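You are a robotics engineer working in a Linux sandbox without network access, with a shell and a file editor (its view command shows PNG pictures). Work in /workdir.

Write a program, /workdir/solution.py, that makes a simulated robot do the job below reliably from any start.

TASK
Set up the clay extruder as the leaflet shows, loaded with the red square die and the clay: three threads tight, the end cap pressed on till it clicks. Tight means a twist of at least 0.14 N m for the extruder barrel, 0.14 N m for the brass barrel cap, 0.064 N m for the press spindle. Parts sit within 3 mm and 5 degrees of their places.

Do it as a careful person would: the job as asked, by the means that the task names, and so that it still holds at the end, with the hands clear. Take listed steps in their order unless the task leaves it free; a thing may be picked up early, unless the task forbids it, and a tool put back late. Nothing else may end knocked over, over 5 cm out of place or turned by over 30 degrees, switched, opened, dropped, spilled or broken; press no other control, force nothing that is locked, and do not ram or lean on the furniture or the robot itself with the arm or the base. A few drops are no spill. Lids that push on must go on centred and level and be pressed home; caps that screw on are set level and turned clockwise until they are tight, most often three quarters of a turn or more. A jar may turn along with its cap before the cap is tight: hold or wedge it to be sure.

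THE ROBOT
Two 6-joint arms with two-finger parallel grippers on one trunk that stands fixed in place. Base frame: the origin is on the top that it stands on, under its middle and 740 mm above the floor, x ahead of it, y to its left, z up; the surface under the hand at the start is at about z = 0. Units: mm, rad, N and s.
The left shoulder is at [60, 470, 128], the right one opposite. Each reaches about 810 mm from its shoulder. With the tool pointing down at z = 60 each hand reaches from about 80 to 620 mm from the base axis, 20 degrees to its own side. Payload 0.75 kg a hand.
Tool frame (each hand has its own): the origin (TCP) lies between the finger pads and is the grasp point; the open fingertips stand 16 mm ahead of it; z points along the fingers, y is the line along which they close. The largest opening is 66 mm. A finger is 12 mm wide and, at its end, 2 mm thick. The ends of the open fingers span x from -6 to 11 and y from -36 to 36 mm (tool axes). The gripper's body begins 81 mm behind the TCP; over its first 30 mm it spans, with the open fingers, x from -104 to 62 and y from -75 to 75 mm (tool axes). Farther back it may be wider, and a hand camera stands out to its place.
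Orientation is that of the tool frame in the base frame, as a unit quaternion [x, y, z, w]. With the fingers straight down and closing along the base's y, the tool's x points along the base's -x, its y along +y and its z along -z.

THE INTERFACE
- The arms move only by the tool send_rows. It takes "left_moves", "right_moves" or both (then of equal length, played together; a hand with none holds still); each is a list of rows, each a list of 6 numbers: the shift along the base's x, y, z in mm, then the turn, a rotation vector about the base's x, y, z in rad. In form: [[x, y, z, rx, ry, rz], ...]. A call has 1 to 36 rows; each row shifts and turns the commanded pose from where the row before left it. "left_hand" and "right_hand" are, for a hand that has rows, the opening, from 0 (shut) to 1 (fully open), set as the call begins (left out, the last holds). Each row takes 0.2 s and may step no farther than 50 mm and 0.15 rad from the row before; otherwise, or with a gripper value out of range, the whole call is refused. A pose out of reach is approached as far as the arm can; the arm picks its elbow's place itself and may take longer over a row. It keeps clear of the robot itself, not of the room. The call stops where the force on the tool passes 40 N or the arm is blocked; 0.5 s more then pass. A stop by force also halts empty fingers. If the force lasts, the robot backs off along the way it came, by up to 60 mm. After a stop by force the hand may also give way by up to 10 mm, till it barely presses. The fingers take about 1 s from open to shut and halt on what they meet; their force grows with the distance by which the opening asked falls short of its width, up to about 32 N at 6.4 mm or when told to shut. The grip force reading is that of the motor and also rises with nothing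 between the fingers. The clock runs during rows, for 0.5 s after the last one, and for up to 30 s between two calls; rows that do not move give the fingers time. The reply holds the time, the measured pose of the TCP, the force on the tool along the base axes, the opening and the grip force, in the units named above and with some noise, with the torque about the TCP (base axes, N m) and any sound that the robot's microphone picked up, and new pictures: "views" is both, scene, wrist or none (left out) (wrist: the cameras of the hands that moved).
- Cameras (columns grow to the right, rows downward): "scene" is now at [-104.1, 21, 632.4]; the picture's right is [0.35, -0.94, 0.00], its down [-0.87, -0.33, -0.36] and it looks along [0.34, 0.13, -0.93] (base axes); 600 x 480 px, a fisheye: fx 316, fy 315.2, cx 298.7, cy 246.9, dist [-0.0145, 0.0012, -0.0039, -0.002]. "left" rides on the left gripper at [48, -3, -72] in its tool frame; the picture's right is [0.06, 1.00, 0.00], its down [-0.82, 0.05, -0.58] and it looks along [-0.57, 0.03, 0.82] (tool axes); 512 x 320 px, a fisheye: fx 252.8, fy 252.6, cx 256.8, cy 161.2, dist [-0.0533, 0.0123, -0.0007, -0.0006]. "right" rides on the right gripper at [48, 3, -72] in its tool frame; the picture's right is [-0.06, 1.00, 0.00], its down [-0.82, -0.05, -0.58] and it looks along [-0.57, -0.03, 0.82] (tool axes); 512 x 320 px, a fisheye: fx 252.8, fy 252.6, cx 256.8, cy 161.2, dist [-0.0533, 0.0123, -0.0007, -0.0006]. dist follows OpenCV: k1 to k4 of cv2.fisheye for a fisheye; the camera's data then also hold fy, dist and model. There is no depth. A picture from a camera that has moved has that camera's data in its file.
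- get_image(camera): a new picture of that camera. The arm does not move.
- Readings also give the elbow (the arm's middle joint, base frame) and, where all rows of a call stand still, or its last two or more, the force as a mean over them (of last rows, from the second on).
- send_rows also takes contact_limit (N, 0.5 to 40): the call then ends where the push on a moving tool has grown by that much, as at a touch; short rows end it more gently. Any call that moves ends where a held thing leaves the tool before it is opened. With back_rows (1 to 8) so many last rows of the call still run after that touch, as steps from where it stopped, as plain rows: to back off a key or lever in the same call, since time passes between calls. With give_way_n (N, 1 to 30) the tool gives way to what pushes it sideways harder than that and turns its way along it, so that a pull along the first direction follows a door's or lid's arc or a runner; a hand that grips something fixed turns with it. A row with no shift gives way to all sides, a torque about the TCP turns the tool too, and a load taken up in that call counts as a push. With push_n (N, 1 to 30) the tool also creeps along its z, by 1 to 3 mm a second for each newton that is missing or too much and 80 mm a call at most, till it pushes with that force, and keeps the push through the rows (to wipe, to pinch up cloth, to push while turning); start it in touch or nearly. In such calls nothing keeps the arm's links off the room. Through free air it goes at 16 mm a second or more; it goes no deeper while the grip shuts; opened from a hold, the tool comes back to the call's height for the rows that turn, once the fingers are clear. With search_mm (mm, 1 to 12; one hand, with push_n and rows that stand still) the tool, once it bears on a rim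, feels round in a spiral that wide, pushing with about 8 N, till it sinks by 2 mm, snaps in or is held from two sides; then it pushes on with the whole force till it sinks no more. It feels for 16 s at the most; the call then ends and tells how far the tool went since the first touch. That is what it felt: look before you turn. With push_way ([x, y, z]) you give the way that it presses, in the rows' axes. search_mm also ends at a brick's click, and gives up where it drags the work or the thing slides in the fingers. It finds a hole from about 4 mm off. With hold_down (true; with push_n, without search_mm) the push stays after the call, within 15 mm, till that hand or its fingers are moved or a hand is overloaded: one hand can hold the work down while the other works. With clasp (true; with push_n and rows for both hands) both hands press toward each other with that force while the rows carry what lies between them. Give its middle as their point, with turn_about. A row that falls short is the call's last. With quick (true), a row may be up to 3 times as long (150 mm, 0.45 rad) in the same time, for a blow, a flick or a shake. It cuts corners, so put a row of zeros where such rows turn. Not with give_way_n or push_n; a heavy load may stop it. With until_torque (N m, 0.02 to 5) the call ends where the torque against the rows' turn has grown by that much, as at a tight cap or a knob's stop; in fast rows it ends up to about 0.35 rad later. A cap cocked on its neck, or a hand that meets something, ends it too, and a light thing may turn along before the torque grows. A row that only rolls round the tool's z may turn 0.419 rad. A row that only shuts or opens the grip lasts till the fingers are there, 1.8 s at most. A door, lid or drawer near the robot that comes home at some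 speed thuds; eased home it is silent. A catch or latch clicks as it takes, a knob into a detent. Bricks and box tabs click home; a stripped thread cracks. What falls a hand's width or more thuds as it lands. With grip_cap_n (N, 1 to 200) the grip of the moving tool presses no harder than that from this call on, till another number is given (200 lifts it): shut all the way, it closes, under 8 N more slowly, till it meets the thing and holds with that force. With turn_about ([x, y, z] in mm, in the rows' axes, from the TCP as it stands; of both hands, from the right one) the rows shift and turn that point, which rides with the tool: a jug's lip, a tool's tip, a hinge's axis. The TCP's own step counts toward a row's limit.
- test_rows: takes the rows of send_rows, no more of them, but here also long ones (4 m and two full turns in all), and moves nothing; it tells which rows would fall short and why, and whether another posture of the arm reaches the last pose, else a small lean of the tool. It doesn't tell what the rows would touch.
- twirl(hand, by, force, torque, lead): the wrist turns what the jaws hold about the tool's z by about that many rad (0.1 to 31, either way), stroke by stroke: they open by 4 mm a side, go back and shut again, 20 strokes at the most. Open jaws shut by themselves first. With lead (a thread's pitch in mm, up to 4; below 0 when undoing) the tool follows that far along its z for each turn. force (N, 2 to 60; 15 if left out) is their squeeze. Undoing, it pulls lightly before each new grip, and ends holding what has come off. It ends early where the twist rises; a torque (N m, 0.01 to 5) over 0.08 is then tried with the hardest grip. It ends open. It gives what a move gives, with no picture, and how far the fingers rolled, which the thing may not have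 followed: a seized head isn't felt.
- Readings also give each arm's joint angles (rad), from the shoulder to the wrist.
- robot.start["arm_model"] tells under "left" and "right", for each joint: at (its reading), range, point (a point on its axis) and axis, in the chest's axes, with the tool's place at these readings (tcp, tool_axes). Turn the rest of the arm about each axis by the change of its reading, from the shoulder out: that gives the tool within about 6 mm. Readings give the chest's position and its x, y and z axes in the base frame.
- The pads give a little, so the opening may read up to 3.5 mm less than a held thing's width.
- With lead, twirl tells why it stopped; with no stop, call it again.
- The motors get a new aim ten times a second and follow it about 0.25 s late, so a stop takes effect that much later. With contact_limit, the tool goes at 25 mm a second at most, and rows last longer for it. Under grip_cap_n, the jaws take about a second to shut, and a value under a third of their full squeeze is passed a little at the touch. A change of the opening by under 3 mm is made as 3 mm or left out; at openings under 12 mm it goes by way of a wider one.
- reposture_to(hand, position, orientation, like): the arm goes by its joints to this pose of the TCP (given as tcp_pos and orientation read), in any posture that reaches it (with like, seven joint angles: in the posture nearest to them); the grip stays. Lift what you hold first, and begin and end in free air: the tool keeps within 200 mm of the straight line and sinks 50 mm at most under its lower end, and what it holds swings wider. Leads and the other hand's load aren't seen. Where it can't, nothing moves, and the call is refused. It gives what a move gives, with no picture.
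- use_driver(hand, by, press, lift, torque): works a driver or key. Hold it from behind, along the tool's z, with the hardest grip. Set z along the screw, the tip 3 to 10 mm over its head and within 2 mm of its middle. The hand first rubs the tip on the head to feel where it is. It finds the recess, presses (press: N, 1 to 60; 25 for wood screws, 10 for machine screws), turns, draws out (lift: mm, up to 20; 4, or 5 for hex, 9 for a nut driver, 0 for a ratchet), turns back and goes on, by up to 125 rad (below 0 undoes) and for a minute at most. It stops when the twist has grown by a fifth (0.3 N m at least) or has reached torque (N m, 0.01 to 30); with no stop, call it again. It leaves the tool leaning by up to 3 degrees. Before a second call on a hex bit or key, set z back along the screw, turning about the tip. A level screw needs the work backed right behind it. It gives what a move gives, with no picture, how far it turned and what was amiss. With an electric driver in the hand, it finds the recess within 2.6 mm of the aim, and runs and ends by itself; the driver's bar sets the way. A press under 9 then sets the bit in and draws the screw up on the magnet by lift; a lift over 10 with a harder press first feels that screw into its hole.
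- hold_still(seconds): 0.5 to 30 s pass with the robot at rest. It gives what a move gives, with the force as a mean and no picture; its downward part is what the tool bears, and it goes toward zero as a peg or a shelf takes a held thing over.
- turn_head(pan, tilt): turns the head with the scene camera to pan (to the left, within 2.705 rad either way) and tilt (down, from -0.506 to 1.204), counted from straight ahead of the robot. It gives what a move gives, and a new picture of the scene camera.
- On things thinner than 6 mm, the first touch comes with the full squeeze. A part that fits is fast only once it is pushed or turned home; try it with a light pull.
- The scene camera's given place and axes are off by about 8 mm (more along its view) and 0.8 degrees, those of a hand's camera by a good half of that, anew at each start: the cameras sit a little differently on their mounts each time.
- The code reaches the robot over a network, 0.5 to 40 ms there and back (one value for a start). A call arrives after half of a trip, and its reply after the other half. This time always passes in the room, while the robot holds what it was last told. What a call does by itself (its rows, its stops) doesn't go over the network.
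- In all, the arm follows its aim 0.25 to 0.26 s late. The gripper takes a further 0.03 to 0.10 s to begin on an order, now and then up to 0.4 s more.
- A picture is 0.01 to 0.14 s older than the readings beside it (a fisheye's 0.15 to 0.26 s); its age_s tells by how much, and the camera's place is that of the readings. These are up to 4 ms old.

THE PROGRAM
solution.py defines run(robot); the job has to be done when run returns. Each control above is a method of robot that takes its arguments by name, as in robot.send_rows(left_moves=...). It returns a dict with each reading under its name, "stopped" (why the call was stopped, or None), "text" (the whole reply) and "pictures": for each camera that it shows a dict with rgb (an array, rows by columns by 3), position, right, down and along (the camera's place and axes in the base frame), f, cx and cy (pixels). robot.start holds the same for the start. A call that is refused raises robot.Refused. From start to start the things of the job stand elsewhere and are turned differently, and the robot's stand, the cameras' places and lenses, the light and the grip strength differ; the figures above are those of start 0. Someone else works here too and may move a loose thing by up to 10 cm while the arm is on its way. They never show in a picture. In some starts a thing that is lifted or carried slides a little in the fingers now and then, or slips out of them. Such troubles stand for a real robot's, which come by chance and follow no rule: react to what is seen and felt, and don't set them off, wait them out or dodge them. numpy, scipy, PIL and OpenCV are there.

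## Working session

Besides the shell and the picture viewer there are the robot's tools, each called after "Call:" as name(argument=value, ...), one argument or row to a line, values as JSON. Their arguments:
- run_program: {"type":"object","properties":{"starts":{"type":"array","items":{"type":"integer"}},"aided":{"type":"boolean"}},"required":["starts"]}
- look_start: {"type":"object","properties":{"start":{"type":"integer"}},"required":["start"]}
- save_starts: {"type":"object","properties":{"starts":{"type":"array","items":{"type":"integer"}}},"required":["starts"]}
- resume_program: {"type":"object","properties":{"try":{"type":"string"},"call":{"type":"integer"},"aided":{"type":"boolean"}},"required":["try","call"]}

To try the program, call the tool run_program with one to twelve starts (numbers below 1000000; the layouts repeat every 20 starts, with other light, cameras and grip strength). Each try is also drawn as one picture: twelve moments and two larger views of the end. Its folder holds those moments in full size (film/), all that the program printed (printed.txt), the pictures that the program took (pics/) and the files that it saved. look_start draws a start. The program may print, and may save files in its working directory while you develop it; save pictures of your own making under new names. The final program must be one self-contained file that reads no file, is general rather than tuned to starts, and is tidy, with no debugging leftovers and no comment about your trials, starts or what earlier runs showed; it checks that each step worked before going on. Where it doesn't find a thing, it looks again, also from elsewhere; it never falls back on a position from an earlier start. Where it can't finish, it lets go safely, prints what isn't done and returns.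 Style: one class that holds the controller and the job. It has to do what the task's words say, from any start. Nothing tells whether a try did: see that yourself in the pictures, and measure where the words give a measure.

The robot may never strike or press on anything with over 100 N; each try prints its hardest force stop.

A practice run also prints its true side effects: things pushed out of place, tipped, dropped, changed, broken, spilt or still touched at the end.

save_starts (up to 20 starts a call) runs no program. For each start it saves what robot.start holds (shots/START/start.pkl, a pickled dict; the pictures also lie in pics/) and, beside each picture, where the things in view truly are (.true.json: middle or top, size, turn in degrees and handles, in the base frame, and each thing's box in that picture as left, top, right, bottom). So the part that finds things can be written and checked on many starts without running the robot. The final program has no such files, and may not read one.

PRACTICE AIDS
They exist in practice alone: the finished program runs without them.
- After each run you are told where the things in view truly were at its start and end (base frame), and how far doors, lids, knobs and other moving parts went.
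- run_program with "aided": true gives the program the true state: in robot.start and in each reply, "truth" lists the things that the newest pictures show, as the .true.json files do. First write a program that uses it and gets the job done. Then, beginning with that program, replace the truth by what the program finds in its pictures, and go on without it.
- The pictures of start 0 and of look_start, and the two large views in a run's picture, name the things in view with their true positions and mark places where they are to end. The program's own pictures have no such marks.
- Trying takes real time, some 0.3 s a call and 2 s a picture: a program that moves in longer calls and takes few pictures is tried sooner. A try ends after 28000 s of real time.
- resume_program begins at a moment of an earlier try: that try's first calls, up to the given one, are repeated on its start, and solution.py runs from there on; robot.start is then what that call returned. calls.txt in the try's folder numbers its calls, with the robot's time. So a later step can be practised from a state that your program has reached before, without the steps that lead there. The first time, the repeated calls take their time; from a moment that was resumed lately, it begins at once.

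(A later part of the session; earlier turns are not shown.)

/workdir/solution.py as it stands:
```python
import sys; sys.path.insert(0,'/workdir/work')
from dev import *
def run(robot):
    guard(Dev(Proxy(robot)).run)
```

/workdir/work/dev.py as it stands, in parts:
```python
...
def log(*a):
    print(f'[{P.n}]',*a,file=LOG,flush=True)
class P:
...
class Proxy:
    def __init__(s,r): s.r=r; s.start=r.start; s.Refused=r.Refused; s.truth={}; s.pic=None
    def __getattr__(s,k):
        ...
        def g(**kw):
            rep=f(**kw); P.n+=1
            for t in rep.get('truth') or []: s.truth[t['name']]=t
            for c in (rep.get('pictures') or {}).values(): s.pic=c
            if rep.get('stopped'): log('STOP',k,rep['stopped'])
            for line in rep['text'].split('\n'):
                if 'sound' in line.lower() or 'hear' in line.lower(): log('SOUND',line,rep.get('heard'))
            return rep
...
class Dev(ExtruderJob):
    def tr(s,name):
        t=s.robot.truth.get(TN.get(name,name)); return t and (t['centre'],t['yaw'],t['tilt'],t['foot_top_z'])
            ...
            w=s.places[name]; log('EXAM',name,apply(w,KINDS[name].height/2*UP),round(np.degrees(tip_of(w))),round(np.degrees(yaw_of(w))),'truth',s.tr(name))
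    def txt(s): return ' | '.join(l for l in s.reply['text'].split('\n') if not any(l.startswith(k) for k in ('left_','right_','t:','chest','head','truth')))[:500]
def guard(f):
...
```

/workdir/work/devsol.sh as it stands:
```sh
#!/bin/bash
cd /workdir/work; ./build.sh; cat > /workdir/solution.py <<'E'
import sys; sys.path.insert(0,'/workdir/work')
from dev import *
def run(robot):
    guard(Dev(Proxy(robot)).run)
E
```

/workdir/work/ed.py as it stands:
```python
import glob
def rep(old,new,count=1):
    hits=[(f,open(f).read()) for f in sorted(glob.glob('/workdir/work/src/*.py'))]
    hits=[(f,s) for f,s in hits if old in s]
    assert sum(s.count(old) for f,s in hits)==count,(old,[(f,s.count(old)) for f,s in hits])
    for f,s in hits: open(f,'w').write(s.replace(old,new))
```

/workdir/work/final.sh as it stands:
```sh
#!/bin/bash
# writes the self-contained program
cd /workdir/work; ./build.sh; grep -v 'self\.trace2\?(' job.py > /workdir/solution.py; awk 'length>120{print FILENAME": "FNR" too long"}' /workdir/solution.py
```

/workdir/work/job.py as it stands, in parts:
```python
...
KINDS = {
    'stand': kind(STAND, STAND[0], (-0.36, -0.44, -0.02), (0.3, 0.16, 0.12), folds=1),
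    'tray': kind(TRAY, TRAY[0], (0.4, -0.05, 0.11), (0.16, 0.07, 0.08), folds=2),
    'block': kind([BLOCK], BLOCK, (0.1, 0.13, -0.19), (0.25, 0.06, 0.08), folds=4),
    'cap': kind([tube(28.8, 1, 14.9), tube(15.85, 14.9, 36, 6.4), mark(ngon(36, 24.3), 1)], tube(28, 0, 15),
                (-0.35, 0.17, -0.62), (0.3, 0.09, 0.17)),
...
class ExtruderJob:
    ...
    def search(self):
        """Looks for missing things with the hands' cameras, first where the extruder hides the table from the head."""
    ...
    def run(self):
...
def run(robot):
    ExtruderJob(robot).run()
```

Call:
run_program(
  starts=[122,127,129,131,132,133,134,135,136,137,138,139],
  aided=true,
)

```text
start 122: the program ran to its end; ended at 998 s after 511 calls; force stops 0; side effects: none; picture: runs/036_start122/film.png
truly, at the start (base frame, mm): catch tray middle [206.0, -172.0, 9.0], turned -8.0 degrees; square die middle [271.0, 28.0, 9.0], turned 152.0 degrees; terracotta clay roll middle [454.0, 225.0, 25.0], turned 162.0 degrees; piston middle [68.0, -163.0, 16.0], turned -148.0 degrees; hand wheel middle [335.0, -472.0, 7.0], turned 95.0 degrees; extruder barrel middle [322.0, 112.0, 44.0], turned -39.0 degrees; brass barrel cap middle [343.0, -271.0, 18.0], turned 112.0 degrees; press spindle middle [308.0, -178.0, 51.0], turned -67.0 degrees; end cap middle [482.0, -386.0, 8.0], turned -137.0 degrees; spindle block middle [308.0, -178.0, 16.0], turned -67.0 degrees; triangle die middle [250.0, 270.0, 9.0], turned -90.0 degrees; celadon glaze jar middle [710.0, 430.0, 43.0], turned -110.0 degrees; round die middle [250.0, 130.0, 9.0], turned -90.0 degrees
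truly, at the end (base frame, mm): catch tray middle [320.0, -69.0, 17.0], turned -90.0 degrees; terracotta clay roll middle [351.0, -71.0, 103.0], turned 131.0 degrees; piston middle [350.0, -69.0, 144.0], turned -179.0 degrees; hand wheel middle [350.0, -70.0, 235.0], turned 133.0 degrees; extruder barrel middle [350.0, -70.0, 104.0], turned 14.0 degrees; brass barrel cap middle [350.0, -70.0, 157.0], turned -157.0 degrees; press spindle middle [350.0, -70.0, 207.0], turned -49.0 degrees; end cap middle [350.0, -70.0, 250.0], turned -112.0 degrees; triangle die middle [250.0, 270.0, 9.0], turned -90.0 degrees; spindle block middle [308.0, -178.0, 16.0], turned -67.0 degrees; round die middle [250.0, 130.0, 9.0], turned -90.0 degrees
The extruder is set up.

start 127: the program ran to its end; ended at 1320 s after 691 calls; force stops 0; side effects: none; picture: runs/036_start127/film.png
truly, at the start (base frame, mm): catch tray middle [174.0, 62.0, 9.0], turned -178.0 degrees; square die middle [403.0, 356.0, 9.0], turned 36.0 degrees; terracotta clay roll middle [397.0, 125.0, 25.0], turned -157.0 degrees; piston middle [186.0, -129.0, 16.0], turned -165.0 degrees; hand wheel middle [456.0, -395.0, 7.0], turned 28.0 degrees; extruder barrel middle [314.0, 100.0, 44.0], turned -104.0 degrees; brass barrel cap middle [59.0, -165.0, 18.0], turned -163.0 degrees; press spindle middle [396.0, -166.0, 51.0], turned -88.0 degrees; end cap middle [288.0, -199.0, 8.0], turned -21.0 degrees; round die middle [250.0, 180.0, 9.0], turned -90.0 degrees; spindle block middle [396.0, -166.0, 16.0], turned -88.0 degrees; leaflet middle [584.0, -104.0, 133.0], turned -86.0 degrees; triangle die middle [250.0, 320.0, 9.0], turned -90.0 degrees
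truly, at the end (base frame, mm): catch tray middle [320.0, -19.0, 17.0], turned 90.0 degrees; terracotta clay roll middle [350.0, -21.0, 103.0], turned -171.0 degrees; piston middle [351.0, -20.0, 144.0], turned 180.0 degrees; hand wheel middle [350.0, -20.0, 235.0], turned 80.0 degrees; extruder barrel middle [350.0, -20.0, 104.0], turned 19.0 degrees; brass barrel cap middle [350.0, -20.0, 157.0], turned -169.0 degrees; press spindle middle [350.0, -20.0, 207.0], turned -44.0 degrees; end cap middle [350.0, -20.0, 250.0], turned -20.0 degrees; triangle die middle [250.0, 320.0, 9.0], turned -90.0 degrees; round die middle [250.0, 180.0, 9.0], turned -90.0 degrees; spindle block middle [395.0, -166.0, 16.0], turned -88.0 degrees; leaflet middle [584.0, -104.0, 133.0], turned -86.0 degrees
The extruder is set up.

start 129: the program ran to its end; ended at 1272 s after 667 calls; force stops 0; side effects: none; picture: runs/036_start129/film.png
truly, at the start (base frame, mm): catch tray middle [359.0, 196.0, 9.0], turned -113.0 degrees; square die middle [255.0, 424.0, 9.0], turned 168.0 degrees; terracotta clay roll middle [114.0, 295.0, 25.0], turned 95.0 degrees; piston middle [136.0, 184.0, 16.0], turned 70.0 degrees; hand wheel middle [335.0, -240.0, 7.0], turned 127.0 degrees; extruder barrel middle [405.0, -74.0, 44.0], turned 157.0 degrees; brass barrel cap middle [112.0, 46.0, 18.0], turned 95.0 degrees; press spindle middle [237.0, -155.0, 51.0], turned -110.0 degrees; end cap middle [232.0, -228.0, 8.0], turned -55.0 degrees; spindle block middle [237.0, -155.0, 16.0], turned -110.0 degrees; round die middle [200.0, 230.0, 9.0], turned -90.0 degrees; leaflet middle [577.0, -66.0, 133.0], turned -93.0 degrees; triangle die middle [200.0, 370.0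, 9.0], turned -90.0 degrees
truly, at the end (base frame, mm): catch tray middle [270.0, 29.0, 17.0], turned -90.0 degrees; hand wheel middle [300.0, 31.0, 235.0], turned -130.0 degrees; extruder barrel middle [300.0, 30.0, 104.0], turned -144.0 degrees; brass barrel cap middle [300.0, 30.0, 157.0], turned -178.0 degrees; press spindle middle [300.0, 30.0, 207.0], turned -70.0 degrees; end cap middle [300.0, 30.0, 250.0], turned -18.0 degrees; triangle die middle [200.0, 370.0, 9.0], turned -90.0 degrees; round die middle [200.0, 230.0, 9.0], turned -90.0 degrees; spindle block middle [237.0, -155.0, 16.0], turned -110.0 degrees; celadon glaze jar middle [660.0, 530.0, 43.0], turned -110.0 degrees
The extruder is set up.

start 131: the program ran to its end; ended at 1158 s after 611 calls; force stops 0; side effects: none; picture: runs/036_start131/film.png
truly, at the start (base frame, mm): catch tray middle [353.0, 241.0, 9.0], turned 28.0 degrees; square die middle [-24.0, 240.0, 9.0], turned 99.0 degrees; terracotta clay roll middle [246.0, 207.0, 25.0], turned 28.0 degrees; piston middle [104.0, -8.0, 16.0], turned -1.0 degrees; hand wheel middle [253.0, -281.0, 7.0], turned 177.0 degrees; extruder barrel middle [363.0, 75.0, 44.0], turned 175.0 degrees; brass barrel cap middle [97.0, -231.0, 18.0], turned -121.0 degrees; press spindle middle [302.0, -98.0, 51.0], turned -102.0 degrees; end cap middle [278.0, -12.0, 8.0], turned 173.0 degrees; spindle block middle [302.0, -98.0, 16.0], turned -102.0 degrees; leaflet middle [530.0, 61.0, 133.0], turned -88.0 degrees; round die middle [150.0, 280.0, 9.0], turned -90.0 degrees; triangle die middle [150.0, 420.0, 9.0], turned -90.0 degrees
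truly, at the end (base frame, mm): catch tray middle [220.0, 80.0, 17.0], turned 90.0 degrees; hand wheel middle [250.0, 81.0, 235.0], turned 140.0 degrees; extruder barrel middle [250.0, 80.0, 104.0], turned -110.0 degrees; brass barrel cap middle [250.0, 80.0, 157.0], turned -55.0 degrees; press spindle middle [250.0, 80.0, 207.0], turned -40.0 degrees; end cap middle [250.0, 80.0, 250.0], turned 177.0 degrees; triangle die middle [150.0, 420.0, 9.0], turned -90.0 degrees; round die middle [150.0, 280.0, 9.0], turned -90.0 degrees; spindle block middle [302.0, -98.0, 16.0], turned -102.0 degrees; celadon glaze jar middle [610.0, 580.0, 43.0], turned -110.0 degrees; leaflet middle [530.0, 61.0, 133.0], turned -88.0 degrees
The extruder is set up.

start 132: the program ran to its end; ended at 1107 s after 585 calls; force stops 0; side effects: none; picture: runs/036_start132/film.png
truly, at the start (base frame, mm): catch tray middle [198.0, 175.0, 9.0], turned -89.0 degrees; square die middle [-26.0, 134.0, 9.0], turned -45.0 degrees; terracotta clay roll middle [368.0, 217.0, 25.0], turned 88.0 degrees; piston middle [335.0, -210.0, 16.0], turned 96.0 degrees; hand wheel middle [382.0, -100.0, 7.0], turned -177.0 degrees; extruder barrel middle [73.0, 98.0, 44.0], turned 97.0 degrees; brass barrel cap middle [40.0, -250.0, 18.0], turned 80.0 degrees; press spindle middle [185.0, -84.0, 51.0], turned -102.0 degrees; end cap middle [191.0, -328.0, 8.0], turned -41.0 degrees; leaflet middle [503.0, 179.0, 133.0], turned -88.0 degrees; spindle block middle [185.0, -84.0, 16.0], turned -102.0 degrees; round die middle [150.0, 280.0, 9.0], turned -90.0 degrees
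truly, at the end (base frame, mm): catch tray middle [220.0, 79.0, 17.0], turned -90.0 degrees; hand wheel middle [250.0, 80.0, 235.0], turned -145.0 degrees; extruder barrel middle [250.0, 80.0, 104.0], turned 161.0 degrees; brass barrel cap middle [250.0, 80.0, 157.0], turned 135.0 degrees; press spindle middle [250.0, 80.0, 207.0], turned -25.0 degrees; end cap middle [250.0, 80.0, 250.0], turned -130.0 degrees; triangle die middle [150.0, 420.0, 9.0], turned -90.0 degrees; round die middle [150.0, 280.0, 9.0], turned -90.0 degrees; leaflet middle [503.0, 179.0, 133.0], turned -88.0 degrees; celadon glaze jar middle [610.0, 580.0, 43.0], turned -110.0 degrees; spindle block middle [185.0, -84.0, 16.0], turned -102.0 degrees
The extruder is set up.

start 133: the program ran to its end; ended at 1138 s after 597 calls; force stops 0; side effects: none; picture: runs/036_start133/film.png
truly, at the start (base frame, mm): catch tray middle [201.0, 178.0, 9.0], turned -71.0 degrees; square die middle [338.0, 277.0, 9.0], turned -174.0 degrees; terracotta clay roll middle [404.0, 461.0, 25.0], turned -6.0 degrees; piston middle [110.0, 263.0, 16.0], turned -22.0 degrees; hand wheel middle [238.0, -273.0, 7.0], turned 18.0 degrees; extruder barrel middle [301.0, 371.0, 44.0], turned 155.0 degrees; brass barrel cap middle [107.0, -174.0, 18.0], turned 24.0 degrees; press spindle middle [345.0, -30.0, 51.0], turned -114.0 degrees; end cap middle [285.0, -104.0, 8.0], turned -154.0 degrees; spindle block middle [345.0, -30.0, 16.0], turned -114.0 degrees; round die middle [200.0, 280.0, 9.0], turned -90.0 degrees; leaflet middle [566.0, 76.0, 133.0], turned -87.0 degrees; triangle die middle [200.0, 420.0, 9.0], turned -90.0 degrees
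truly, at the end (base frame, mm): catch tray middle [270.0, 79.0, 17.0], turned 90.0 degrees; hand wheel middle [300.0, 80.0, 235.0], turned 111.0 degrees; extruder barrel middle [300.0, 80.0, 104.0], turned -167.0 degrees; brass barrel cap middle [300.0, 80.0, 157.0], turned 115.0 degrees; press spindle middle [300.0, 80.0, 207.0], turned -72.0 degrees; end cap middle [300.0, 80.0, 250.0], turned -150.0 degrees; triangle die middle [200.0, 420.0, 9.0], turned -90.0 degrees; round die middle [200.0, 280.0, 9.0], turned -90.0 degrees; spindle block middle [344.0, -29.0, 16.0], turned -114.0 degrees; leaflet middle [566.0, 76.0, 133.0], turned -87.0 degrees; celadon glaze jar middle [660.0, 580.0, 43.0], turned -110.0 degrees
The extruder is set up.

start 134: the program ran to its end; ended at 1221 s after 636 calls; force stops 0; side effects: none; picture: runs/036_start134/film.png
truly, at the start (base frame, mm): catch tray middle [427.0, 250.0, 9.0], turned -118.0 degrees; square die middle [309.0, 288.0, 9.0], turned 111.0 degrees; terracotta clay roll middle [88.0, 303.0, 25.0], turned -44.0 degrees; piston middle [132.0, 144.0, 16.0], turned -58.0 degrees; hand wheel middle [278.0, -322.0, 7.0], turned -15.0 degrees; extruder barrel middle [467.0, 75.0, 44.0], turned -144.0 degrees; brass barrel cap middle [433.0, -257.0, 18.0], turned 149.0 degrees; press spindle middle [400.0, -46.0, 51.0], turned -97.0 degrees; end cap middle [315.0, -8.0, 8.0], turned 141.0 degrees; spindle block middle [400.0, -46.0, 16.0], turned -97.0 degrees; round die middle [250.0, 280.0, 9.0], turned -90.0 degrees; leaflet middle [630.0, 66.0, 133.0], turned -93.0 degrees; triangle die middle [250.0, 420.0, 9.0], turned -90.0 degrees
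truly, at the end (base frame, mm): catch tray middle [320.0, 80.0, 17.0], turned -90.0 degrees; hand wheel middle [350.0, 80.0, 235.0], turned 76.0 degrees; extruder barrel middle [350.0, 80.0, 104.0], turned -80.0 degrees; brass barrel cap middle [350.0, 80.0, 157.0], turned -38.0 degrees; press spindle middle [350.0, 80.0, 207.0], turned -44.0 degrees; end cap middle [350.0, 80.0, 250.0], turned 91.0 degrees; triangle die middle [250.0, 420.0, 9.0], turned -90.0 degrees; round die middle [250.0, 280.0, 9.0], turned -90.0 degrees; spindle block middle [400.0, -46.0, 16.0], turned -97.0 degrees
The extruder is set up.

start 135: the program ran to its end; ended at 1058 s after 513 calls; force stops 0; side effects: none; picture: runs/036_start135/film.png
truly, at the start (base frame, mm): catch tray middle [378.0, 391.0, 9.0], turned 99.0 degrees; square die middle [232.0, -94.0, 9.0], turned 53.0 degrees; terracotta clay roll middle [268.0, 257.0, 25.0], turned -159.0 degrees; piston middle [382.0, 109.0, 16.0], turned 4.0 degrees; hand wheel middle [253.0, -252.0, 7.0], turned -5.0 degrees; extruder barrel middle [-24.0, 122.0, 44.0], turned -60.0 degrees; brass barrel cap middle [278.0, 150.0, 18.0], turned -42.0 degrees; press spindle middle [372.0, -97.0, 51.0], turned -87.0 degrees; end cap middle [146.0, -39.0, 8.0], turned 58.0 degrees; triangle die middle [200.0, 370.0, 9.0], turned -90.0 degrees; round die middle [200.0, 230.0, 9.0], turned -90.0 degrees; leaflet middle [560.0, 61.0, 133.0], turned -91.0 degrees; spindle block middle [372.0, -97.0, 16.0], turned -87.0 degrees; celadon glaze jar middle [660.0, 530.0, 43.0], turned -110.0 degrees
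truly, at the end (base frame, mm): catch tray middle [270.0, 29.0, 17.0], turned 90.0 degrees; hand wheel middle [300.0, 30.0, 235.0], turned -46.0 degrees; extruder barrel middle [300.0, 30.0, 104.0], turned 90.0 degrees; brass barrel cap middle [300.0, 30.0, 157.0], turned 19.0 degrees; press spindle middle [300.0, 30.0, 207.0], turned -48.0 degrees; end cap middle [300.0, 30.0, 250.0], turned 70.0 degrees; triangle die middle [200.0, 370.0, 9.0], turned -90.0 degrees; round die middle [200.0, 230.0, 9.0], turned -90.0 degrees; spindle block middle [372.0, -96.0, 16.0], turned -87.0 degrees; celadon glaze jar middle [660.0, 530.0, 43.0], turned -110.0 degrees
The extruder is set up.

start 136: the program ran to its end; ended at 1208 s after 653 calls; force stops 0; side effects: none; picture: runs/036_start136/film.png
truly, at the start (base frame, mm): catch tray middle [132.0, -1.0, 9.0], turned -6.0 degrees; square die middle [498.0, 105.0, 9.0], turned -171.0 degrees; terracotta clay roll middle [320.0, 211.0, 25.0], turned -53.0 degrees; piston middle [339.0, -371.0, 16.0], turned -75.0 degrees; hand wheel middle [258.0, -234.0, 7.0], turned 161.0 degrees; extruder barrel middle [443.0, 241.0, 44.0], turned 93.0 degrees; brass barrel cap middle [158.0, -266.0, 18.0], turned -102.0 degrees; press spindle middle [263.0, -125.0, 51.0], turned -99.0 degrees; end cap middle [206.0, 47.0, 8.0], turned 148.0 degrees; round die middle [250.0, 180.0, 9.0], turned -90.0 degrees; spindle block middle [263.0, -125.0, 16.0], turned -99.0 degrees; leaflet middle [643.0, -73.0, 133.0], turned -88.0 degrees; triangle die middle [250.0, 320.0, 9.0], turned -90.0 degrees
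truly, at the end (base frame, mm): catch tray middle [320.0, -20.0, 17.0], turned 90.0 degrees; terracotta clay roll middle [351.0, -19.0, 103.0], turned -69.0 degrees; piston middle [350.0, -19.0, 144.0], turned -31.0 degrees; hand wheel middle [350.0, -20.0, 235.0], turned 168.0 degrees; extruder barrel middle [350.0, -20.0, 104.0], turned 79.0 degrees; brass barrel cap middle [350.0, -20.0, 157.0], turned -100.0 degrees; press spindle middle [350.0, -20.0, 207.0], turned -73.0 degrees; end cap middle [350.0, -20.0, 250.0], turned 134.0 degrees; triangle die middle [250.0, 320.0, 9.0], turned -90.0 degrees; round die middle [250.0, 180.0, 9.0], turned -90.0 degrees; spindle block middle [262.0, -127.0, 16.0], turned -99.0 degrees
The extruder is set up.

start 137: the program ran to its end; ended at 1128 s after 609 calls; force stops 0; side effects: none; picture: runs/036_start137/film.png
truly, at the start (base frame, mm): catch tray middle [328.0, 171.0, 9.0], turned 88.0 degrees; square die middle [126.0, 319.0, 9.0], turned 9.0 degrees; terracotta clay roll middle [189.0, 236.0, 25.0], turned -87.0 degrees; piston middle [437.0, 39.0, 16.0], turned 4.0 degrees; hand wheel middle [406.0, -325.0, 7.0], turned 58.0 degrees; extruder barrel middle [448.0, 362.0, 44.0], turned 23.0 degrees; brass barrel cap middle [163.0, -255.0, 18.0], turned 155.0 degrees; press spindle middle [256.0, -25.0, 51.0], turned -92.0 degrees; end cap middle [422.0, -246.0, 8.0], turned -175.0 degrees; spindle block middle [256.0, -25.0, 16.0], turned -92.0 degrees; leaflet middle [600.0, 90.0, 133.0], turned -88.0 degrees; round die middle [250.0, 280.0, 9.0], turned -90.0 degrees; triangle die middle [250.0, 420.0, 9.0], turned -90.0 degrees
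truly, at the end (base frame, mm): catch tray middle [320.0, 79.0, 17.0], turned 91.0 degrees; hand wheel middle [350.0, 80.0, 235.0], turned 143.0 degrees; extruder barrel middle [350.0, 80.0, 104.0], turned 63.0 degrees; brass barrel cap middle [350.0, 80.0, 157.0], turned -70.0 degrees; press spindle middle [350.0, 80.0, 207.0], turned -37.0 degrees; end cap middle [350.0, 80.0, 250.0], turned -94.0 degrees; triangle die middle [250.0, 420.0, 9.0], turned -90.0 degrees; round die middle [250.0, 280.0, 9.0], turned -90.0 degrees; spindle block middle [256.0, -25.0, 16.0], turned -92.0 degrees
The extruder is set up.

start 138: the program ran to its end; ended at 1222 s after 652 calls; force stops 0; side effects: none; picture: runs/036_start138/film.png
truly, at the start (base frame, mm): catch tray middle [183.0, 89.0, 9.0], turned -5.0 degrees; square die middle [150.0, 237.0, 9.0], turned 116.0 degrees; terracotta clay roll middle [446.0, 229.0, 25.0], turned -147.0 degrees; piston middle [136.0, -119.0, 16.0], turned 165.0 degrees; hand wheel middle [478.0, -120.0, 7.0], turned 112.0 degrees; extruder barrel middle [407.0, 351.0, 44.0], turned 38.0 degrees; brass barrel cap middle [291.0, -167.0, 18.0], turned 80.0 degrees; press spindle middle [378.0, -65.0, 51.0], turned -109.0 degrees; end cap middle [254.0, -300.0, 8.0], turned 96.0 degrees; spindle block middle [378.0, -65.0, 16.0], turned -109.0 degrees; round die middle [250.0, 280.0, 9.0], turned -90.0 degrees; leaflet middle [629.0, 69.0, 133.0], turned -90.0 degrees; triangle die middle [250.0, 420.0, 9.0], turned -90.0 degrees
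truly, at the end (base frame, mm): catch tray middle [320.0, 79.0, 17.0], turned 90.0 degrees; hand wheel middle [350.0, 80.0, 235.0], turned -169.0 degrees; extruder barrel middle [350.0, 80.0, 104.0], turned 73.0 degrees; brass barrel cap middle [350.0, 80.0, 157.0], turned 155.0 degrees; press spindle middle [350.0, 80.0, 207.0], turned -48.0 degrees; end cap middle [350.0, 80.0, 250.0], turned 141.0 degrees; triangle die middle [250.0, 420.0, 9.0], turned -90.0 degrees; round die middle [250.0, 280.0, 9.0], turned -90.0 degrees; spindle block middle [378.0, -66.0, 16.0], turned -109.0 degrees
The extruder is set up.

start 139: the program ran to its end; ended at 1182 s after 624 calls; force stops 0; side effects: none; picture: runs/036_start139/film.png
truly, at the start (base frame, mm): catch tray middle [322.0, 140.0, 9.0], turned -87.0 degrees; square die middle [198.0, 87.0, 9.0], turned 42.0 degrees; terracotta clay roll middle [158.0, 308.0, 25.0], turned 118.0 degrees; piston middle [90.0, -156.0, 16.0], turned 155.0 degrees; hand wheel middle [317.0, -225.0, 7.0], turned 105.0 degrees; extruder barrel middle [434.0, 191.0, 44.0], turned 1.0 degrees; brass barrel cap middle [177.0, -18.0, 18.0], turned -144.0 degrees; press spindle middle [370.0, -87.0, 51.0], turned -119.0 degrees; end cap middle [135.0, -322.0, 8.0], turned -20.0 degrees; round die middle [250.0, 230.0, 9.0], turned -90.0 degrees; spindle block middle [370.0, -87.0, 16.0], turned -119.0 degrees; triangle die middle [250.0, 370.0, 9.0], turned -90.0 degrees; leaflet middle [624.0, -77.0, 133.0], turned -80.0 degrees
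truly, at the end (base frame, mm): catch tray middle [320.0, 29.0, 17.0], turned -90.0 degrees; hand wheel middle [350.0, 30.0, 235.0], turned 154.0 degrees; extruder barrel middle [350.0, 30.0, 104.0], turned 65.0 degrees; brass barrel cap middle [350.0, 30.0, 157.0], turned -75.0 degrees; press spindle middle [350.0, 30.0, 207.0], turned -82.0 degrees; end cap middle [350.0, 30.0, 250.0], turned 70.0 degrees; triangle die middle [250.0, 370.0, 9.0], turned -90.0 degrees; round die middle [250.0, 230.0, 9.0], turned -90.0 degrees; spindle block middle [370.0, -87.0, 16.0], turned -119.0 degrees
The extruder is set up.
```

```bash
cd /workdir/work; ./sb 036; cat sm
```

```text
== 122
[333] the spindle is not where it was < adv pick take examine
== 127
[123] (left hand): the held thing left the tool < adv deliver bring carry hover travel glide
[655] the end cap does not go in < adv deliver install
== 129
[110] the die is not where it was < adv pick take examine
== 131
[484] (right hand): the held thing left the tool < adv deliver bring carry hover travel glide
[512] (right hand): the held thing left the tool < adv pick rise glide
[555] the left arm has no free way < adv pick take hover travel
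== 132
[140] the barrel is not where it was < adv pick take examine
== 133
[464] (right hand): the held thing left the tool < adv deliver bring carry hover travel glide
[476] the wheel cannot be gripped where it stands < adv pick take choose
== 134
[234] the clay is not where it was < adv pick take examine
== 135
== 136
[333] the fingers did not close on the cap < adv pick take close_on
== 137
[499] (right hand): the held thing left the tool < adv set_aside carry hover travel glide
== 138
[445] the wheel is not where it was < adv pick take examine
(+5 repeats)
== 139
#!/bin/bash
# sm run start... : short summary of logs
r=$1; shift
for s in "$@"; do echo == $s; grep -E "${P:-SETBACK|INSPECT|TOOK|SLID|LOWER|TIGHT|STOP|SOUND|Trace|NOTE}" /workdir/runs/${r}_start$s/log.txt | sed -E 's/ F\[[^]]*\] T\[[^]]*\]//; s/ stand \[.*//; s/; the commanded pose.*//; s/advance advance/adv/; s/ +/ /g' | cut -c1-${W:-170}; done
```

```bash
cd /workdir/work; grep -E "SETBACK|UPSET|EXAM|measure|recognise" ../runs/036_start138/log.txt | awk -F'[][]' '$2>=440 && $2<560' | sed -E 's/array//g; s/ +/ /g' | cut -c1-150 | head -30; echo; P="SETBACK|UPSET|EXAM|TOOK wheel" ./sm 036 133 | tail -8; P="SETBACK|UPSET|EXAM|TOOK cap" ./sm 036 136;  P="SETBACK|UPSET|EXAM|TOOK wheel|TOOK end" ./sm 036 131
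```

```text
[440] fit 440_2 measure found 0.63 merit 0.45 moved [ 0. -0.2 0.1] [-0. 0. 1.2]
[440] fit 440_3 measure found 0.73 merit 0.57 moved [ 0. -0.2 0.2] [-0.1 0.1 2.4]
[445] fit 445_2 measure found 0.40 merit 0.25 moved [ 0.1 -0.2 0. ] [-0. -0. -3.7]
[445] SETBACK the wheel is not where it was < advance advance pick take take examine
[452] UPSET wheel (([ 480.8, -100.6, 7. ]), 0, -1) truth ([478.0, -120.0, 7.0], 112.0, 0, [0.0, 14.0])
[456] fit 456_2 measure found 0.40 merit 0.26 moved [-2. 1.2 0.1] [ 0. -0. -7.]
[456] SETBACK the wheel is not where it was < advance advance pick take take examine
[463] UPSET wheel (([ 480.3, -100.9, 7. ]), 0, -2) truth ([478.0, -120.0, 7.0], 112.0, 0, [0.0, 14.0])
[467] fit 467_2 measure found 0.36 merit 0.23 moved [-0.5 0.3 0.1] [-0. -0. -0.9]
[467] SETBACK the wheel is not where it was < advance advance pick take take examine
[474] UPSET wheel (([ 480.3, -100.8, 7. ]), 0, -2) truth ([478.0, -120.0, 7.0], 112.0, 0, [0.0, 14.0])
[478] fit 478_2 measure found 0.36 merit 0.27 moved [-1.1 2.5 0.2] [ 0. 0. -4.2]
[478] SETBACK the wheel is not where it was < advance advance pick take take examine
[485] UPSET wheel (([ 480.3, -100.7, 7. ]), 0, -2) truth ([478.0, -120.0, 7.0], 112.0, 0, [0.0, 14.0])
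[489] fit 489_2 measure found 0.40 merit 0.28 moved [0.2 0.3 0. ] [ 0. -0. -12.4]
[489] SETBACK the wheel is not where it was < advance advance pick take take examine
[498] UPSET wheel (([ 466.7, -105. , 7. ]), 0, -1) truth ([478.0, -120.0, 7.0], 112.0, 0, [0.0, 14.0])
[502] fit 502_2 measure found 0.37 merit 0.22 moved [12.6 3.9 0.1] [-0. -0. -8.1]
[502] SETBACK the wheel is not where it was < advance advance pick take take examine
[511] UPSET wheel (([ 466.7, -104.7, 7. ]), 0, -2) truth ([478.0, -120.0, 7.0], 112.0, 0, [0.0, 14.0])
[515] fit 515_2 measure found 0.44 merit 0.30 moved [13. 7. -0.3] [ 0. -0.1 -13.5]
[515] fit 515_3 measure found 0.94 merit 0.77 moved [-0.1 0.2 0.5] [-0. -0. 0.1]
[519] fit 519_2 measure found 0.85 merit 0.63 moved [ 2.3 -1.2 -0.2] [ 0. -0. 0.1]
[519] fit 519_3 measure found 0.83 merit 0.63 moved [ 0.2 -0.2 -0.2] [ 0. -0. -0.]
[541] fit 541_2 measure found 0.85 merit 0.64 moved [-3.5 3.9 0.6] [-0.1 0.1 -0.2]
[541] fit 541_3 measure found 0.86 merit 0.65 moved [-0.3 -0.1 0.6] [-0.1 0.1 0. ]
[545] fit 545_2 measure found 0.88 merit 0.63 moved [-0.3 0.1 0.7] [-0.1 0.1 -0.2]
[545] fit 545_3 measure found 0.88 merit 0.64 moved [-0.4 -0.1 0.6] [-0.1 0.1 -0. ]

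== 133
[461] TOOK wheel right fit at [ 230.1 -274. 0. ] tilt 0.53 open 55.1 grip 25.9 ([239.0, -273.0, 7.0], 18.0, 0, [0.0, 14.0])
[464] SETBACK the right arm was stopped: stopped in row 8 (right hand): the held thing left the tool
[472] UPSET wheel (array([ 243.7, -186.4, 7. ]), 0, -3) truth ([250.0, -187.0, 7.0], 32.0, 0, [0.0, 14.0])
[476] SETBACK the wheel cannot be gripped where it stands < adv pick take take choose
[483] UPSET wheel (array([ 243.4, -187.2, 7. ]), 0, -5) truth ([250.0, -187.0, 7.0], 32.0, 0, [0.0, 14.0])
[499] TOOK wheel right aside at [ 242. -190.9 0. ] tilt 0.00 open 56.8 grip 24.7 ([250.0, -188.0, 7.0], 32.0, 0, [0.0, 14.0])
[529] TOOK wheel left fit at [121.9 -55.4 0. ] tilt 0.14 open 56.8 grip 26.0 ([127.0, -55.0, 7.0], 75.0, 0, [0.0, 14.0])
== 136
[333] SETBACK the fingers did not close on the cap < adv pick take take close_on
[353] TOOK cap right fit at [ 172.9 -170.5 0. ] tilt 0.26 open 30.9 grip 33.3 ([173.0, -168.0, 18.0], -107.0, 0, [0.0, 36.0])
== 131
[481] TOOK wheel right fit at [ 253. -282.8 -0. ] tilt 0.52 open 57.0 grip 24.7 ([253.0, -281.0, 7.0], 177.0, 0, [0.0, 14.0])
[484] SETBACK the right arm was stopped: stopped in row 10 (right hand): the held thing left the tool
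[496] UPSET wheel (array([ 272.1, -174.5, 7. ]), 0, 6) truth ([274.0, -171.0, 7.0], -165.0, 0, [0.0, 14.0])
[511] TOOK wheel right fit at [ 273.4 -175. -0. ] tilt 0.51 open 57.0 grip 24.7 ([273.0, -172.0, 7.0], -166.0, 0, [0.0, 14.0])
[512] SETBACK the right arm was stopped: stopped in row 6 (right hand): the held thing left the tool
[524] UPSET wheel (array([ 269.7, -175.2, 7. ]), 0, 6) truth ([271.0, -172.0, 7.0], -166.0, 0, [0.0, 14.0])
[536] TOOK wheel right fit at [ 272.6 -175.9 0. ] tilt 0.52 open 57.0 grip 25.2 ([272.0, -172.0, 7.0], -166.0, 0, [0.0, 14.0])
[555] SETBACK the left arm has no free way < adv pick take take hover travel
[577] TOOK end cap right fit at [277. -13.6 0. ] tilt 0.52 open 18.9 grip 24.9 ([277.0, -11.0, 8.0], 172.0, 0, [0.0, 15.0])
```

```bash
cd /workdir/work; cat > drops.py <<'E'
import glob,re,sys,collections
took=collections.Counter(); 
for f in sorted(sum((glob.glob(f'/workdir/runs/{r}_start*/log.txt') for r in sys.argv[1:]),[])):
    last=None
    for l in open(f):
        m=re.match(r'\[(\d+)\] TOOK (.*?) (left|right) (fit|aside) at \[(.*?)\] tilt ([\d.]+).*open ([\d.]+) grip ([\d.]+)',l)
        if m: last=m; took[m[2],round(float(m[6])/.13)]+=1
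        if 'SETBACK' in l and ('left the tool' in l or 'not seen in the fingers' in l) and last:
            print(f.split('/')[3],last[2],last[3],'tilt',last[6],'open',last[7],'grip',last[8],'calls after',int(l[1:l.index(']')])-int(last[1]),re.search(r'row \d+',l)[0] if 'row' in l else 'unseen',l.split()[-2])
for n in sorted({k[0] for k in took}): print(n,[took[n,i] for i in range(6)])
E
python3 drops.py 030 031 032 036
```

```text
030_start103 tray left tilt 0.01 open 49.0 grip 22.4 calls after 3 row 10 travel
030_start103 tray left tilt 0.00 open 49.0 grip 21.9 calls after 3 row 5 travel
030_start103 spindle left tilt 0.28 open 20.5 grip 32.8 calls after 15 row 5 travel
030_start103 spindle left tilt 0.27 open 20.8 grip 32.8 calls after 14 row 11 travel
030_start108 barrel left tilt 0.00 open 46.4 grip 21.4 calls after 28 row 5 travel
030_start108 barrel left tilt 0.01 open 46.4 grip 21.9 calls after 15 row 7 travel
030_start108 barrel left tilt 0.00 open 46.4 grip 21.8 calls after 20 row 10 travel
030_start108 barrel left tilt 0.01 open 45.7 grip 21.9 calls after 18 row 10 travel
030_start110 clay left tilt 0.12 open 34.8 grip 5.7 calls after 3 row 8 travel
030_start117 barrel left tilt 0.00 open 46.0 grip 23.9 calls after 22 row 5 travel
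030_start117 barrel left tilt 0.02 open 45.2 grip 23.9 calls after 18 row 11 travel
030_start117 barrel left tilt 0.00 open 45.2 grip 24.2 calls after 20 row 2 carry
031_start103 cap right tilt 0.26 open 31.4 grip 33.0 calls after 2 row 6 travel
031_start110 tray right tilt 0.00 open 49.0 grip 22.8 calls after 3 row 6 travel
032_start120 clay right tilt 0.39 open 34.8 grip 3.7 calls after 1 row 6 rise
032_start120 clay right tilt 0.39 open 34.5 grip 6.4 calls after 1 row 6 rise
032_start122 barrel right tilt 0.52 open 45.9 grip 32.8 calls after 3 row 5 travel
032_start127 spindle right tilt 0.39 open 20.3 grip 32.2 calls after 1 row 7 rise
032_start130 end cap left tilt 0.01 open 19.0 grip 23.5 calls after 3 unseen check_grip
032_start130 end cap left tilt 0.01 open 19.0 grip 23.5 calls after 6 unseen check_grip
032_start130 end cap left tilt 0.01 open 19.0 grip 23.5 calls after 9 unseen check_grip
032_start130 end cap left tilt 0.01 open 19.0 grip 23.5 calls after 12 unseen check_grip
032_start131 barrel left tilt 0.01 open 46.2 grip 24.9 calls after 3 row 7 travel
036_start127 barrel left tilt 0.25 open 44.9 grip 32.0 calls after 3 row 6 travel
036_start131 wheel right tilt 0.52 open 57.0 grip 24.7 calls after 3 row 10 travel
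036_start131 wheel right tilt 0.51 open 57.0 grip 24.7 calls after 1 row 6 rise
036_start133 wheel right tilt 0.53 open 55.1 grip 25.9 calls after 3 row 8 travel
036_start137 wheel right tilt 0.00 open 55.0 grip 25.7 calls after 2 row 14 travel
barrel [33, 5, 16, 0, 3, 0]
cap [26, 6, 11, 7, 7, 0]
clay [16, 13, 6, 10, 2, 0]
die [47, 10, 4, 3, 0, 0]
end cap [10, 3, 17, 10, 6, 0]
piston [21, 4, 12, 4, 0, 0]
spindle [0, 6, 11, 17, 11, 0]
tray [50, 2, 0, 0, 0, 0]
wheel [10, 2, 13, 11, 13, 0]
```

```bash
cd /workdir/work; cat > tight.py <<'E'
import glob,re,sys
for f in sorted(sum((glob.glob(f'/workdir/runs/{r}_start*/log.txt') for r in sys.argv[1:]),[])):
    out=[]; tw=[]
    for l in open(f):
        if '   tw ' in l: tw.append(l.split())
        if 'TIGHT' in l:
            out.append(f"{tw[-1][2][:3]} {float(tw[-1][3]):.2f} "+'/'.join('%.0f'%(100*float(t[4])) for t in tw[-4:])); 
        if 'FINAL' in l: out.append(l.split('FINAL')[1].strip())
    print(f.split('/')[3][9:],' | '.join(out))
E
python3 tight.py 036
```

```text
122 bar 3.00 21/22/25/45 | cap 3.03 24/25/26/40 | spi 4.03 7/15/15/22
127 bar 3.08 20/26/28/52 | cap 3.10 20/28/29/45 | spi 4.08 17/20/18/37
129 bar 3.05 6/23/25/42 | cap 3.05 28/27/24/34 | spi 4.04 16/17/22/35
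131 bar 3.03 25/29/25/63 | cap 3.19 7/12/23/46 | spi 4.05 12/10/19/30
132 bar 3.03 22/22/30/84 | cap 3.02 23/30/29/53 | spi 4.03 16/13/11/30
133 bar 3.00 19/24/25/42 | cap 3.05 29/10/15/44 | spi 4.03 16/10/21/17
134 bar 3.00 18/26/31/29 | cap 3.05 24/9/22/37 | spi 4.04 11/11/22/32
135 bar 3.02 21/27/25/33 | cap 3.02 23/30/29/34 | spi 4.02 13/10/16/29
136 bar 3.04 24/23/28/56 | cap 3.02 17/27/24/42 | spi 4.05 11/16/25/27
137 bar 3.03 19/23/28/38 | cap 3.03 23/31/27/52 | spi 4.00 11/15/11/29
138 bar 3.00 23/29/28/31 | cap 3.04 23/27/26/41 | spi 4.03 12/14/14/29
139 bar 3.02 24/26/23/44 | cap 3.07 26/19/25/52 | spi 4.04 14/18/22/30
```

```bash
cd /workdir/work; for s in 134 133 138 122; do for p in barrel cap spindle; do echo -n "$s $p: "; grep "   tw $p" ../runs/036_start$s/log.txt | tail -22 | awk '{printf "%.2f:%.0f ", $4, 100*$5}'; echo; done; done
```

```text
134 barrel: 1.35:4 1.53:6 1.77:6 2.00:4 2.24:9 2.42:7 2.65:1 2.83:1 2.84:5 2.85:5 2.86:4 2.88:3 2.89:3 2.90:1 2.91:6 2.93:9 2.94:11 2.95:15 2.96:18 2.98:26 2.99:31 3.00:29 
134 cap: 2.27:2 2.44:3 2.68:3 2.83:3 2.84:3 2.85:6 2.86:6 2.88:4 2.89:-1 2.90:3 2.91:0 2.93:5 2.94:11 2.95:14 2.96:18 2.98:18 2.99:23 3.00:20 3.02:24 3.03:9 3.04:22 3.05:37 
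134 spindle: 3.10:5 3.34:2 3.58:3 3.81:1 3.83:3 3.84:1 3.85:2 3.86:3 3.88:2 3.89:1 3.90:4 3.92:5 3.93:5 3.94:3 3.95:5 3.97:9 3.98:10 3.99:17 4.00:11 4.01:11 4.02:22 4.04:32 
133 barrel: 1.38:3 1.56:4 1.79:2 2.03:3 2.27:4 2.44:4 2.68:1 2.83:5 2.84:8 2.85:0 2.86:5 2.88:0 2.89:3 2.90:5 2.91:4 2.93:10 2.94:12 2.95:20 2.96:19 2.98:24 2.99:25 3.00:42 
133 cap: 2.28:6 2.52:1 2.75:5 2.83:4 2.84:4 2.85:7 2.86:2 2.88:7 2.89:4 2.90:2 2.91:3 2.93:9 2.94:11 2.95:15 2.96:16 2.98:26 2.99:25 3.00:36 3.02:29 3.03:10 3.04:15 3.05:44 
133 spindle: 2.77:2 3.01:3 3.18:4 3.42:3 3.66:3 3.83:4 3.84:3 3.85:3 3.86:3 3.88:6 3.89:-1 3.90:5 3.91:5 3.93:-1 3.94:6 3.95:3 3.96:9 3.98:9 3.99:16 4.00:10 4.02:21 4.03:17 
138 barrel: 1.38:3 1.56:5 1.79:-1 2.03:3 2.27:7 2.44:3 2.68:2 2.83:0 2.84:6 2.85:2 2.86:4 2.88:11 2.89:5 2.90:3 2.91:2 2.93:7 2.94:10 2.95:16 2.96:23 2.98:29 2.99:28 3.00:31 
138 cap: 2.06:4 2.22:2 2.46:3 2.70:4 2.83:0 2.84:2 2.85:5 2.86:1 2.88:1 2.89:5 2.90:5 2.91:1 2.93:8 2.94:3 2.95:8 2.96:7 2.98:11 2.99:18 3.00:23 3.02:27 3.03:26 3.04:41 
138 spindle: 2.90:4 3.07:2 3.31:0 3.55:2 3.79:3 3.83:-1 3.84:0 3.85:4 3.86:2 3.88:7 3.89:2 3.90:5 3.91:3 3.93:4 3.94:4 3.95:4 3.96:4 3.98:10 3.99:12 4.00:14 4.02:14 4.03:29 
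122 barrel: 1.39:2 1.63:3 1.87:5 2.10:4 2.28:6 2.52:2 2.75:4 2.83:2 2.84:7 2.85:8 2.86:6 2.88:5 2.89:8 2.90:3 2.91:2 2.93:8 2.94:13 2.95:16 2.96:21 2.98:22 2.99:25 3.00:45 
122 cap: 1.79:4 2.03:7 2.27:3 2.44:3 2.68:6 2.83:4 2.84:4 2.85:7 2.86:5 2.88:5 2.89:7 2.90:3 2.91:3 2.93:7 2.94:2 2.95:4 2.96:15 2.98:16 2.99:24 3.00:25 3.02:26 3.03:40 
122 spindle: 2.85:5 3.03:-3 3.27:3 3.50:5 3.74:3 3.83:4 3.84:3 3.85:1 3.86:1 3.88:-1 3.89:2 3.90:1 3.91:3 3.93:0 3.94:6 3.95:4 3.96:8 3.98:14 3.99:7 4.00:15 4.02:15 4.03:22 
```

```bash
cd /workdir/work; cat > e8.py <<'E'
from ed import rep
rep('''    return doubt, doubt, 0.2, 0.002, 0.002, 0.1 if KINDS[name].folds else 1e-4
''','''    return doubt, doubt, 0.2, 0.002, 0.002, 0.25 if name == 'wheel' else 0.1 if KINDS[name].folds else 1e-4
''')
rep('''        return norm((at - goal)[:2, 3]) < play and at[2, 3] < goal[2, 3] + 3.3 and at[:3, 2] @ goal[:3, 2] > np.cos(0.15)
''','''        level = at[:3, 2] @ goal[:3, 2] > np.cos(0.15)
        return level and norm((at - goal)[:2, 3]) < play and at[2, 3] < goal[2, 3] + 3.3
''')
rep('''"""After a setback: leaves a part that is in, opens an empty hand, and sets a held part aside unless it is kept."""''',
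'''"""After a setback: leaves a part that is in, opens an empty hand, and keeps a held part or sets it aside."""''')
rep('''"""A part that has to be set aside first: one in the tray's lane, or this one if no hand can fit it from there."""''',
'''"""A part to set aside first: one in the tray's lane, or this one if no hand can fit it from where it is."""''')
E
python3 e8.py; python3 - <<'E'
s=open('/workdir/work/dev.py').read()
s=s.replace("    def txt(s):","""    def run(s):
        super().run(); log('FINAL',*[f"{n} {s.tr(n)[0][2]:.0f} yaw {s.tr(n)[1]:.0f} tilt {s.tr(n)[2]}" for n in ('die',) if s.tr(n)],'age',s.robot.when.get('square die'))
    def txt(s):""")
s=s.replace("s.truth={}; s.pic=None","s.truth={}; s.when={}; s.pic=None").replace("s.truth[t['name']]=t","s.truth[t['name']]=t; s.when[t['name']]=P.n")
open('/workdir/work/dev.py','w').write(s)
E
./final.sh; ./devsol.sh
```

```text
(no output)
```

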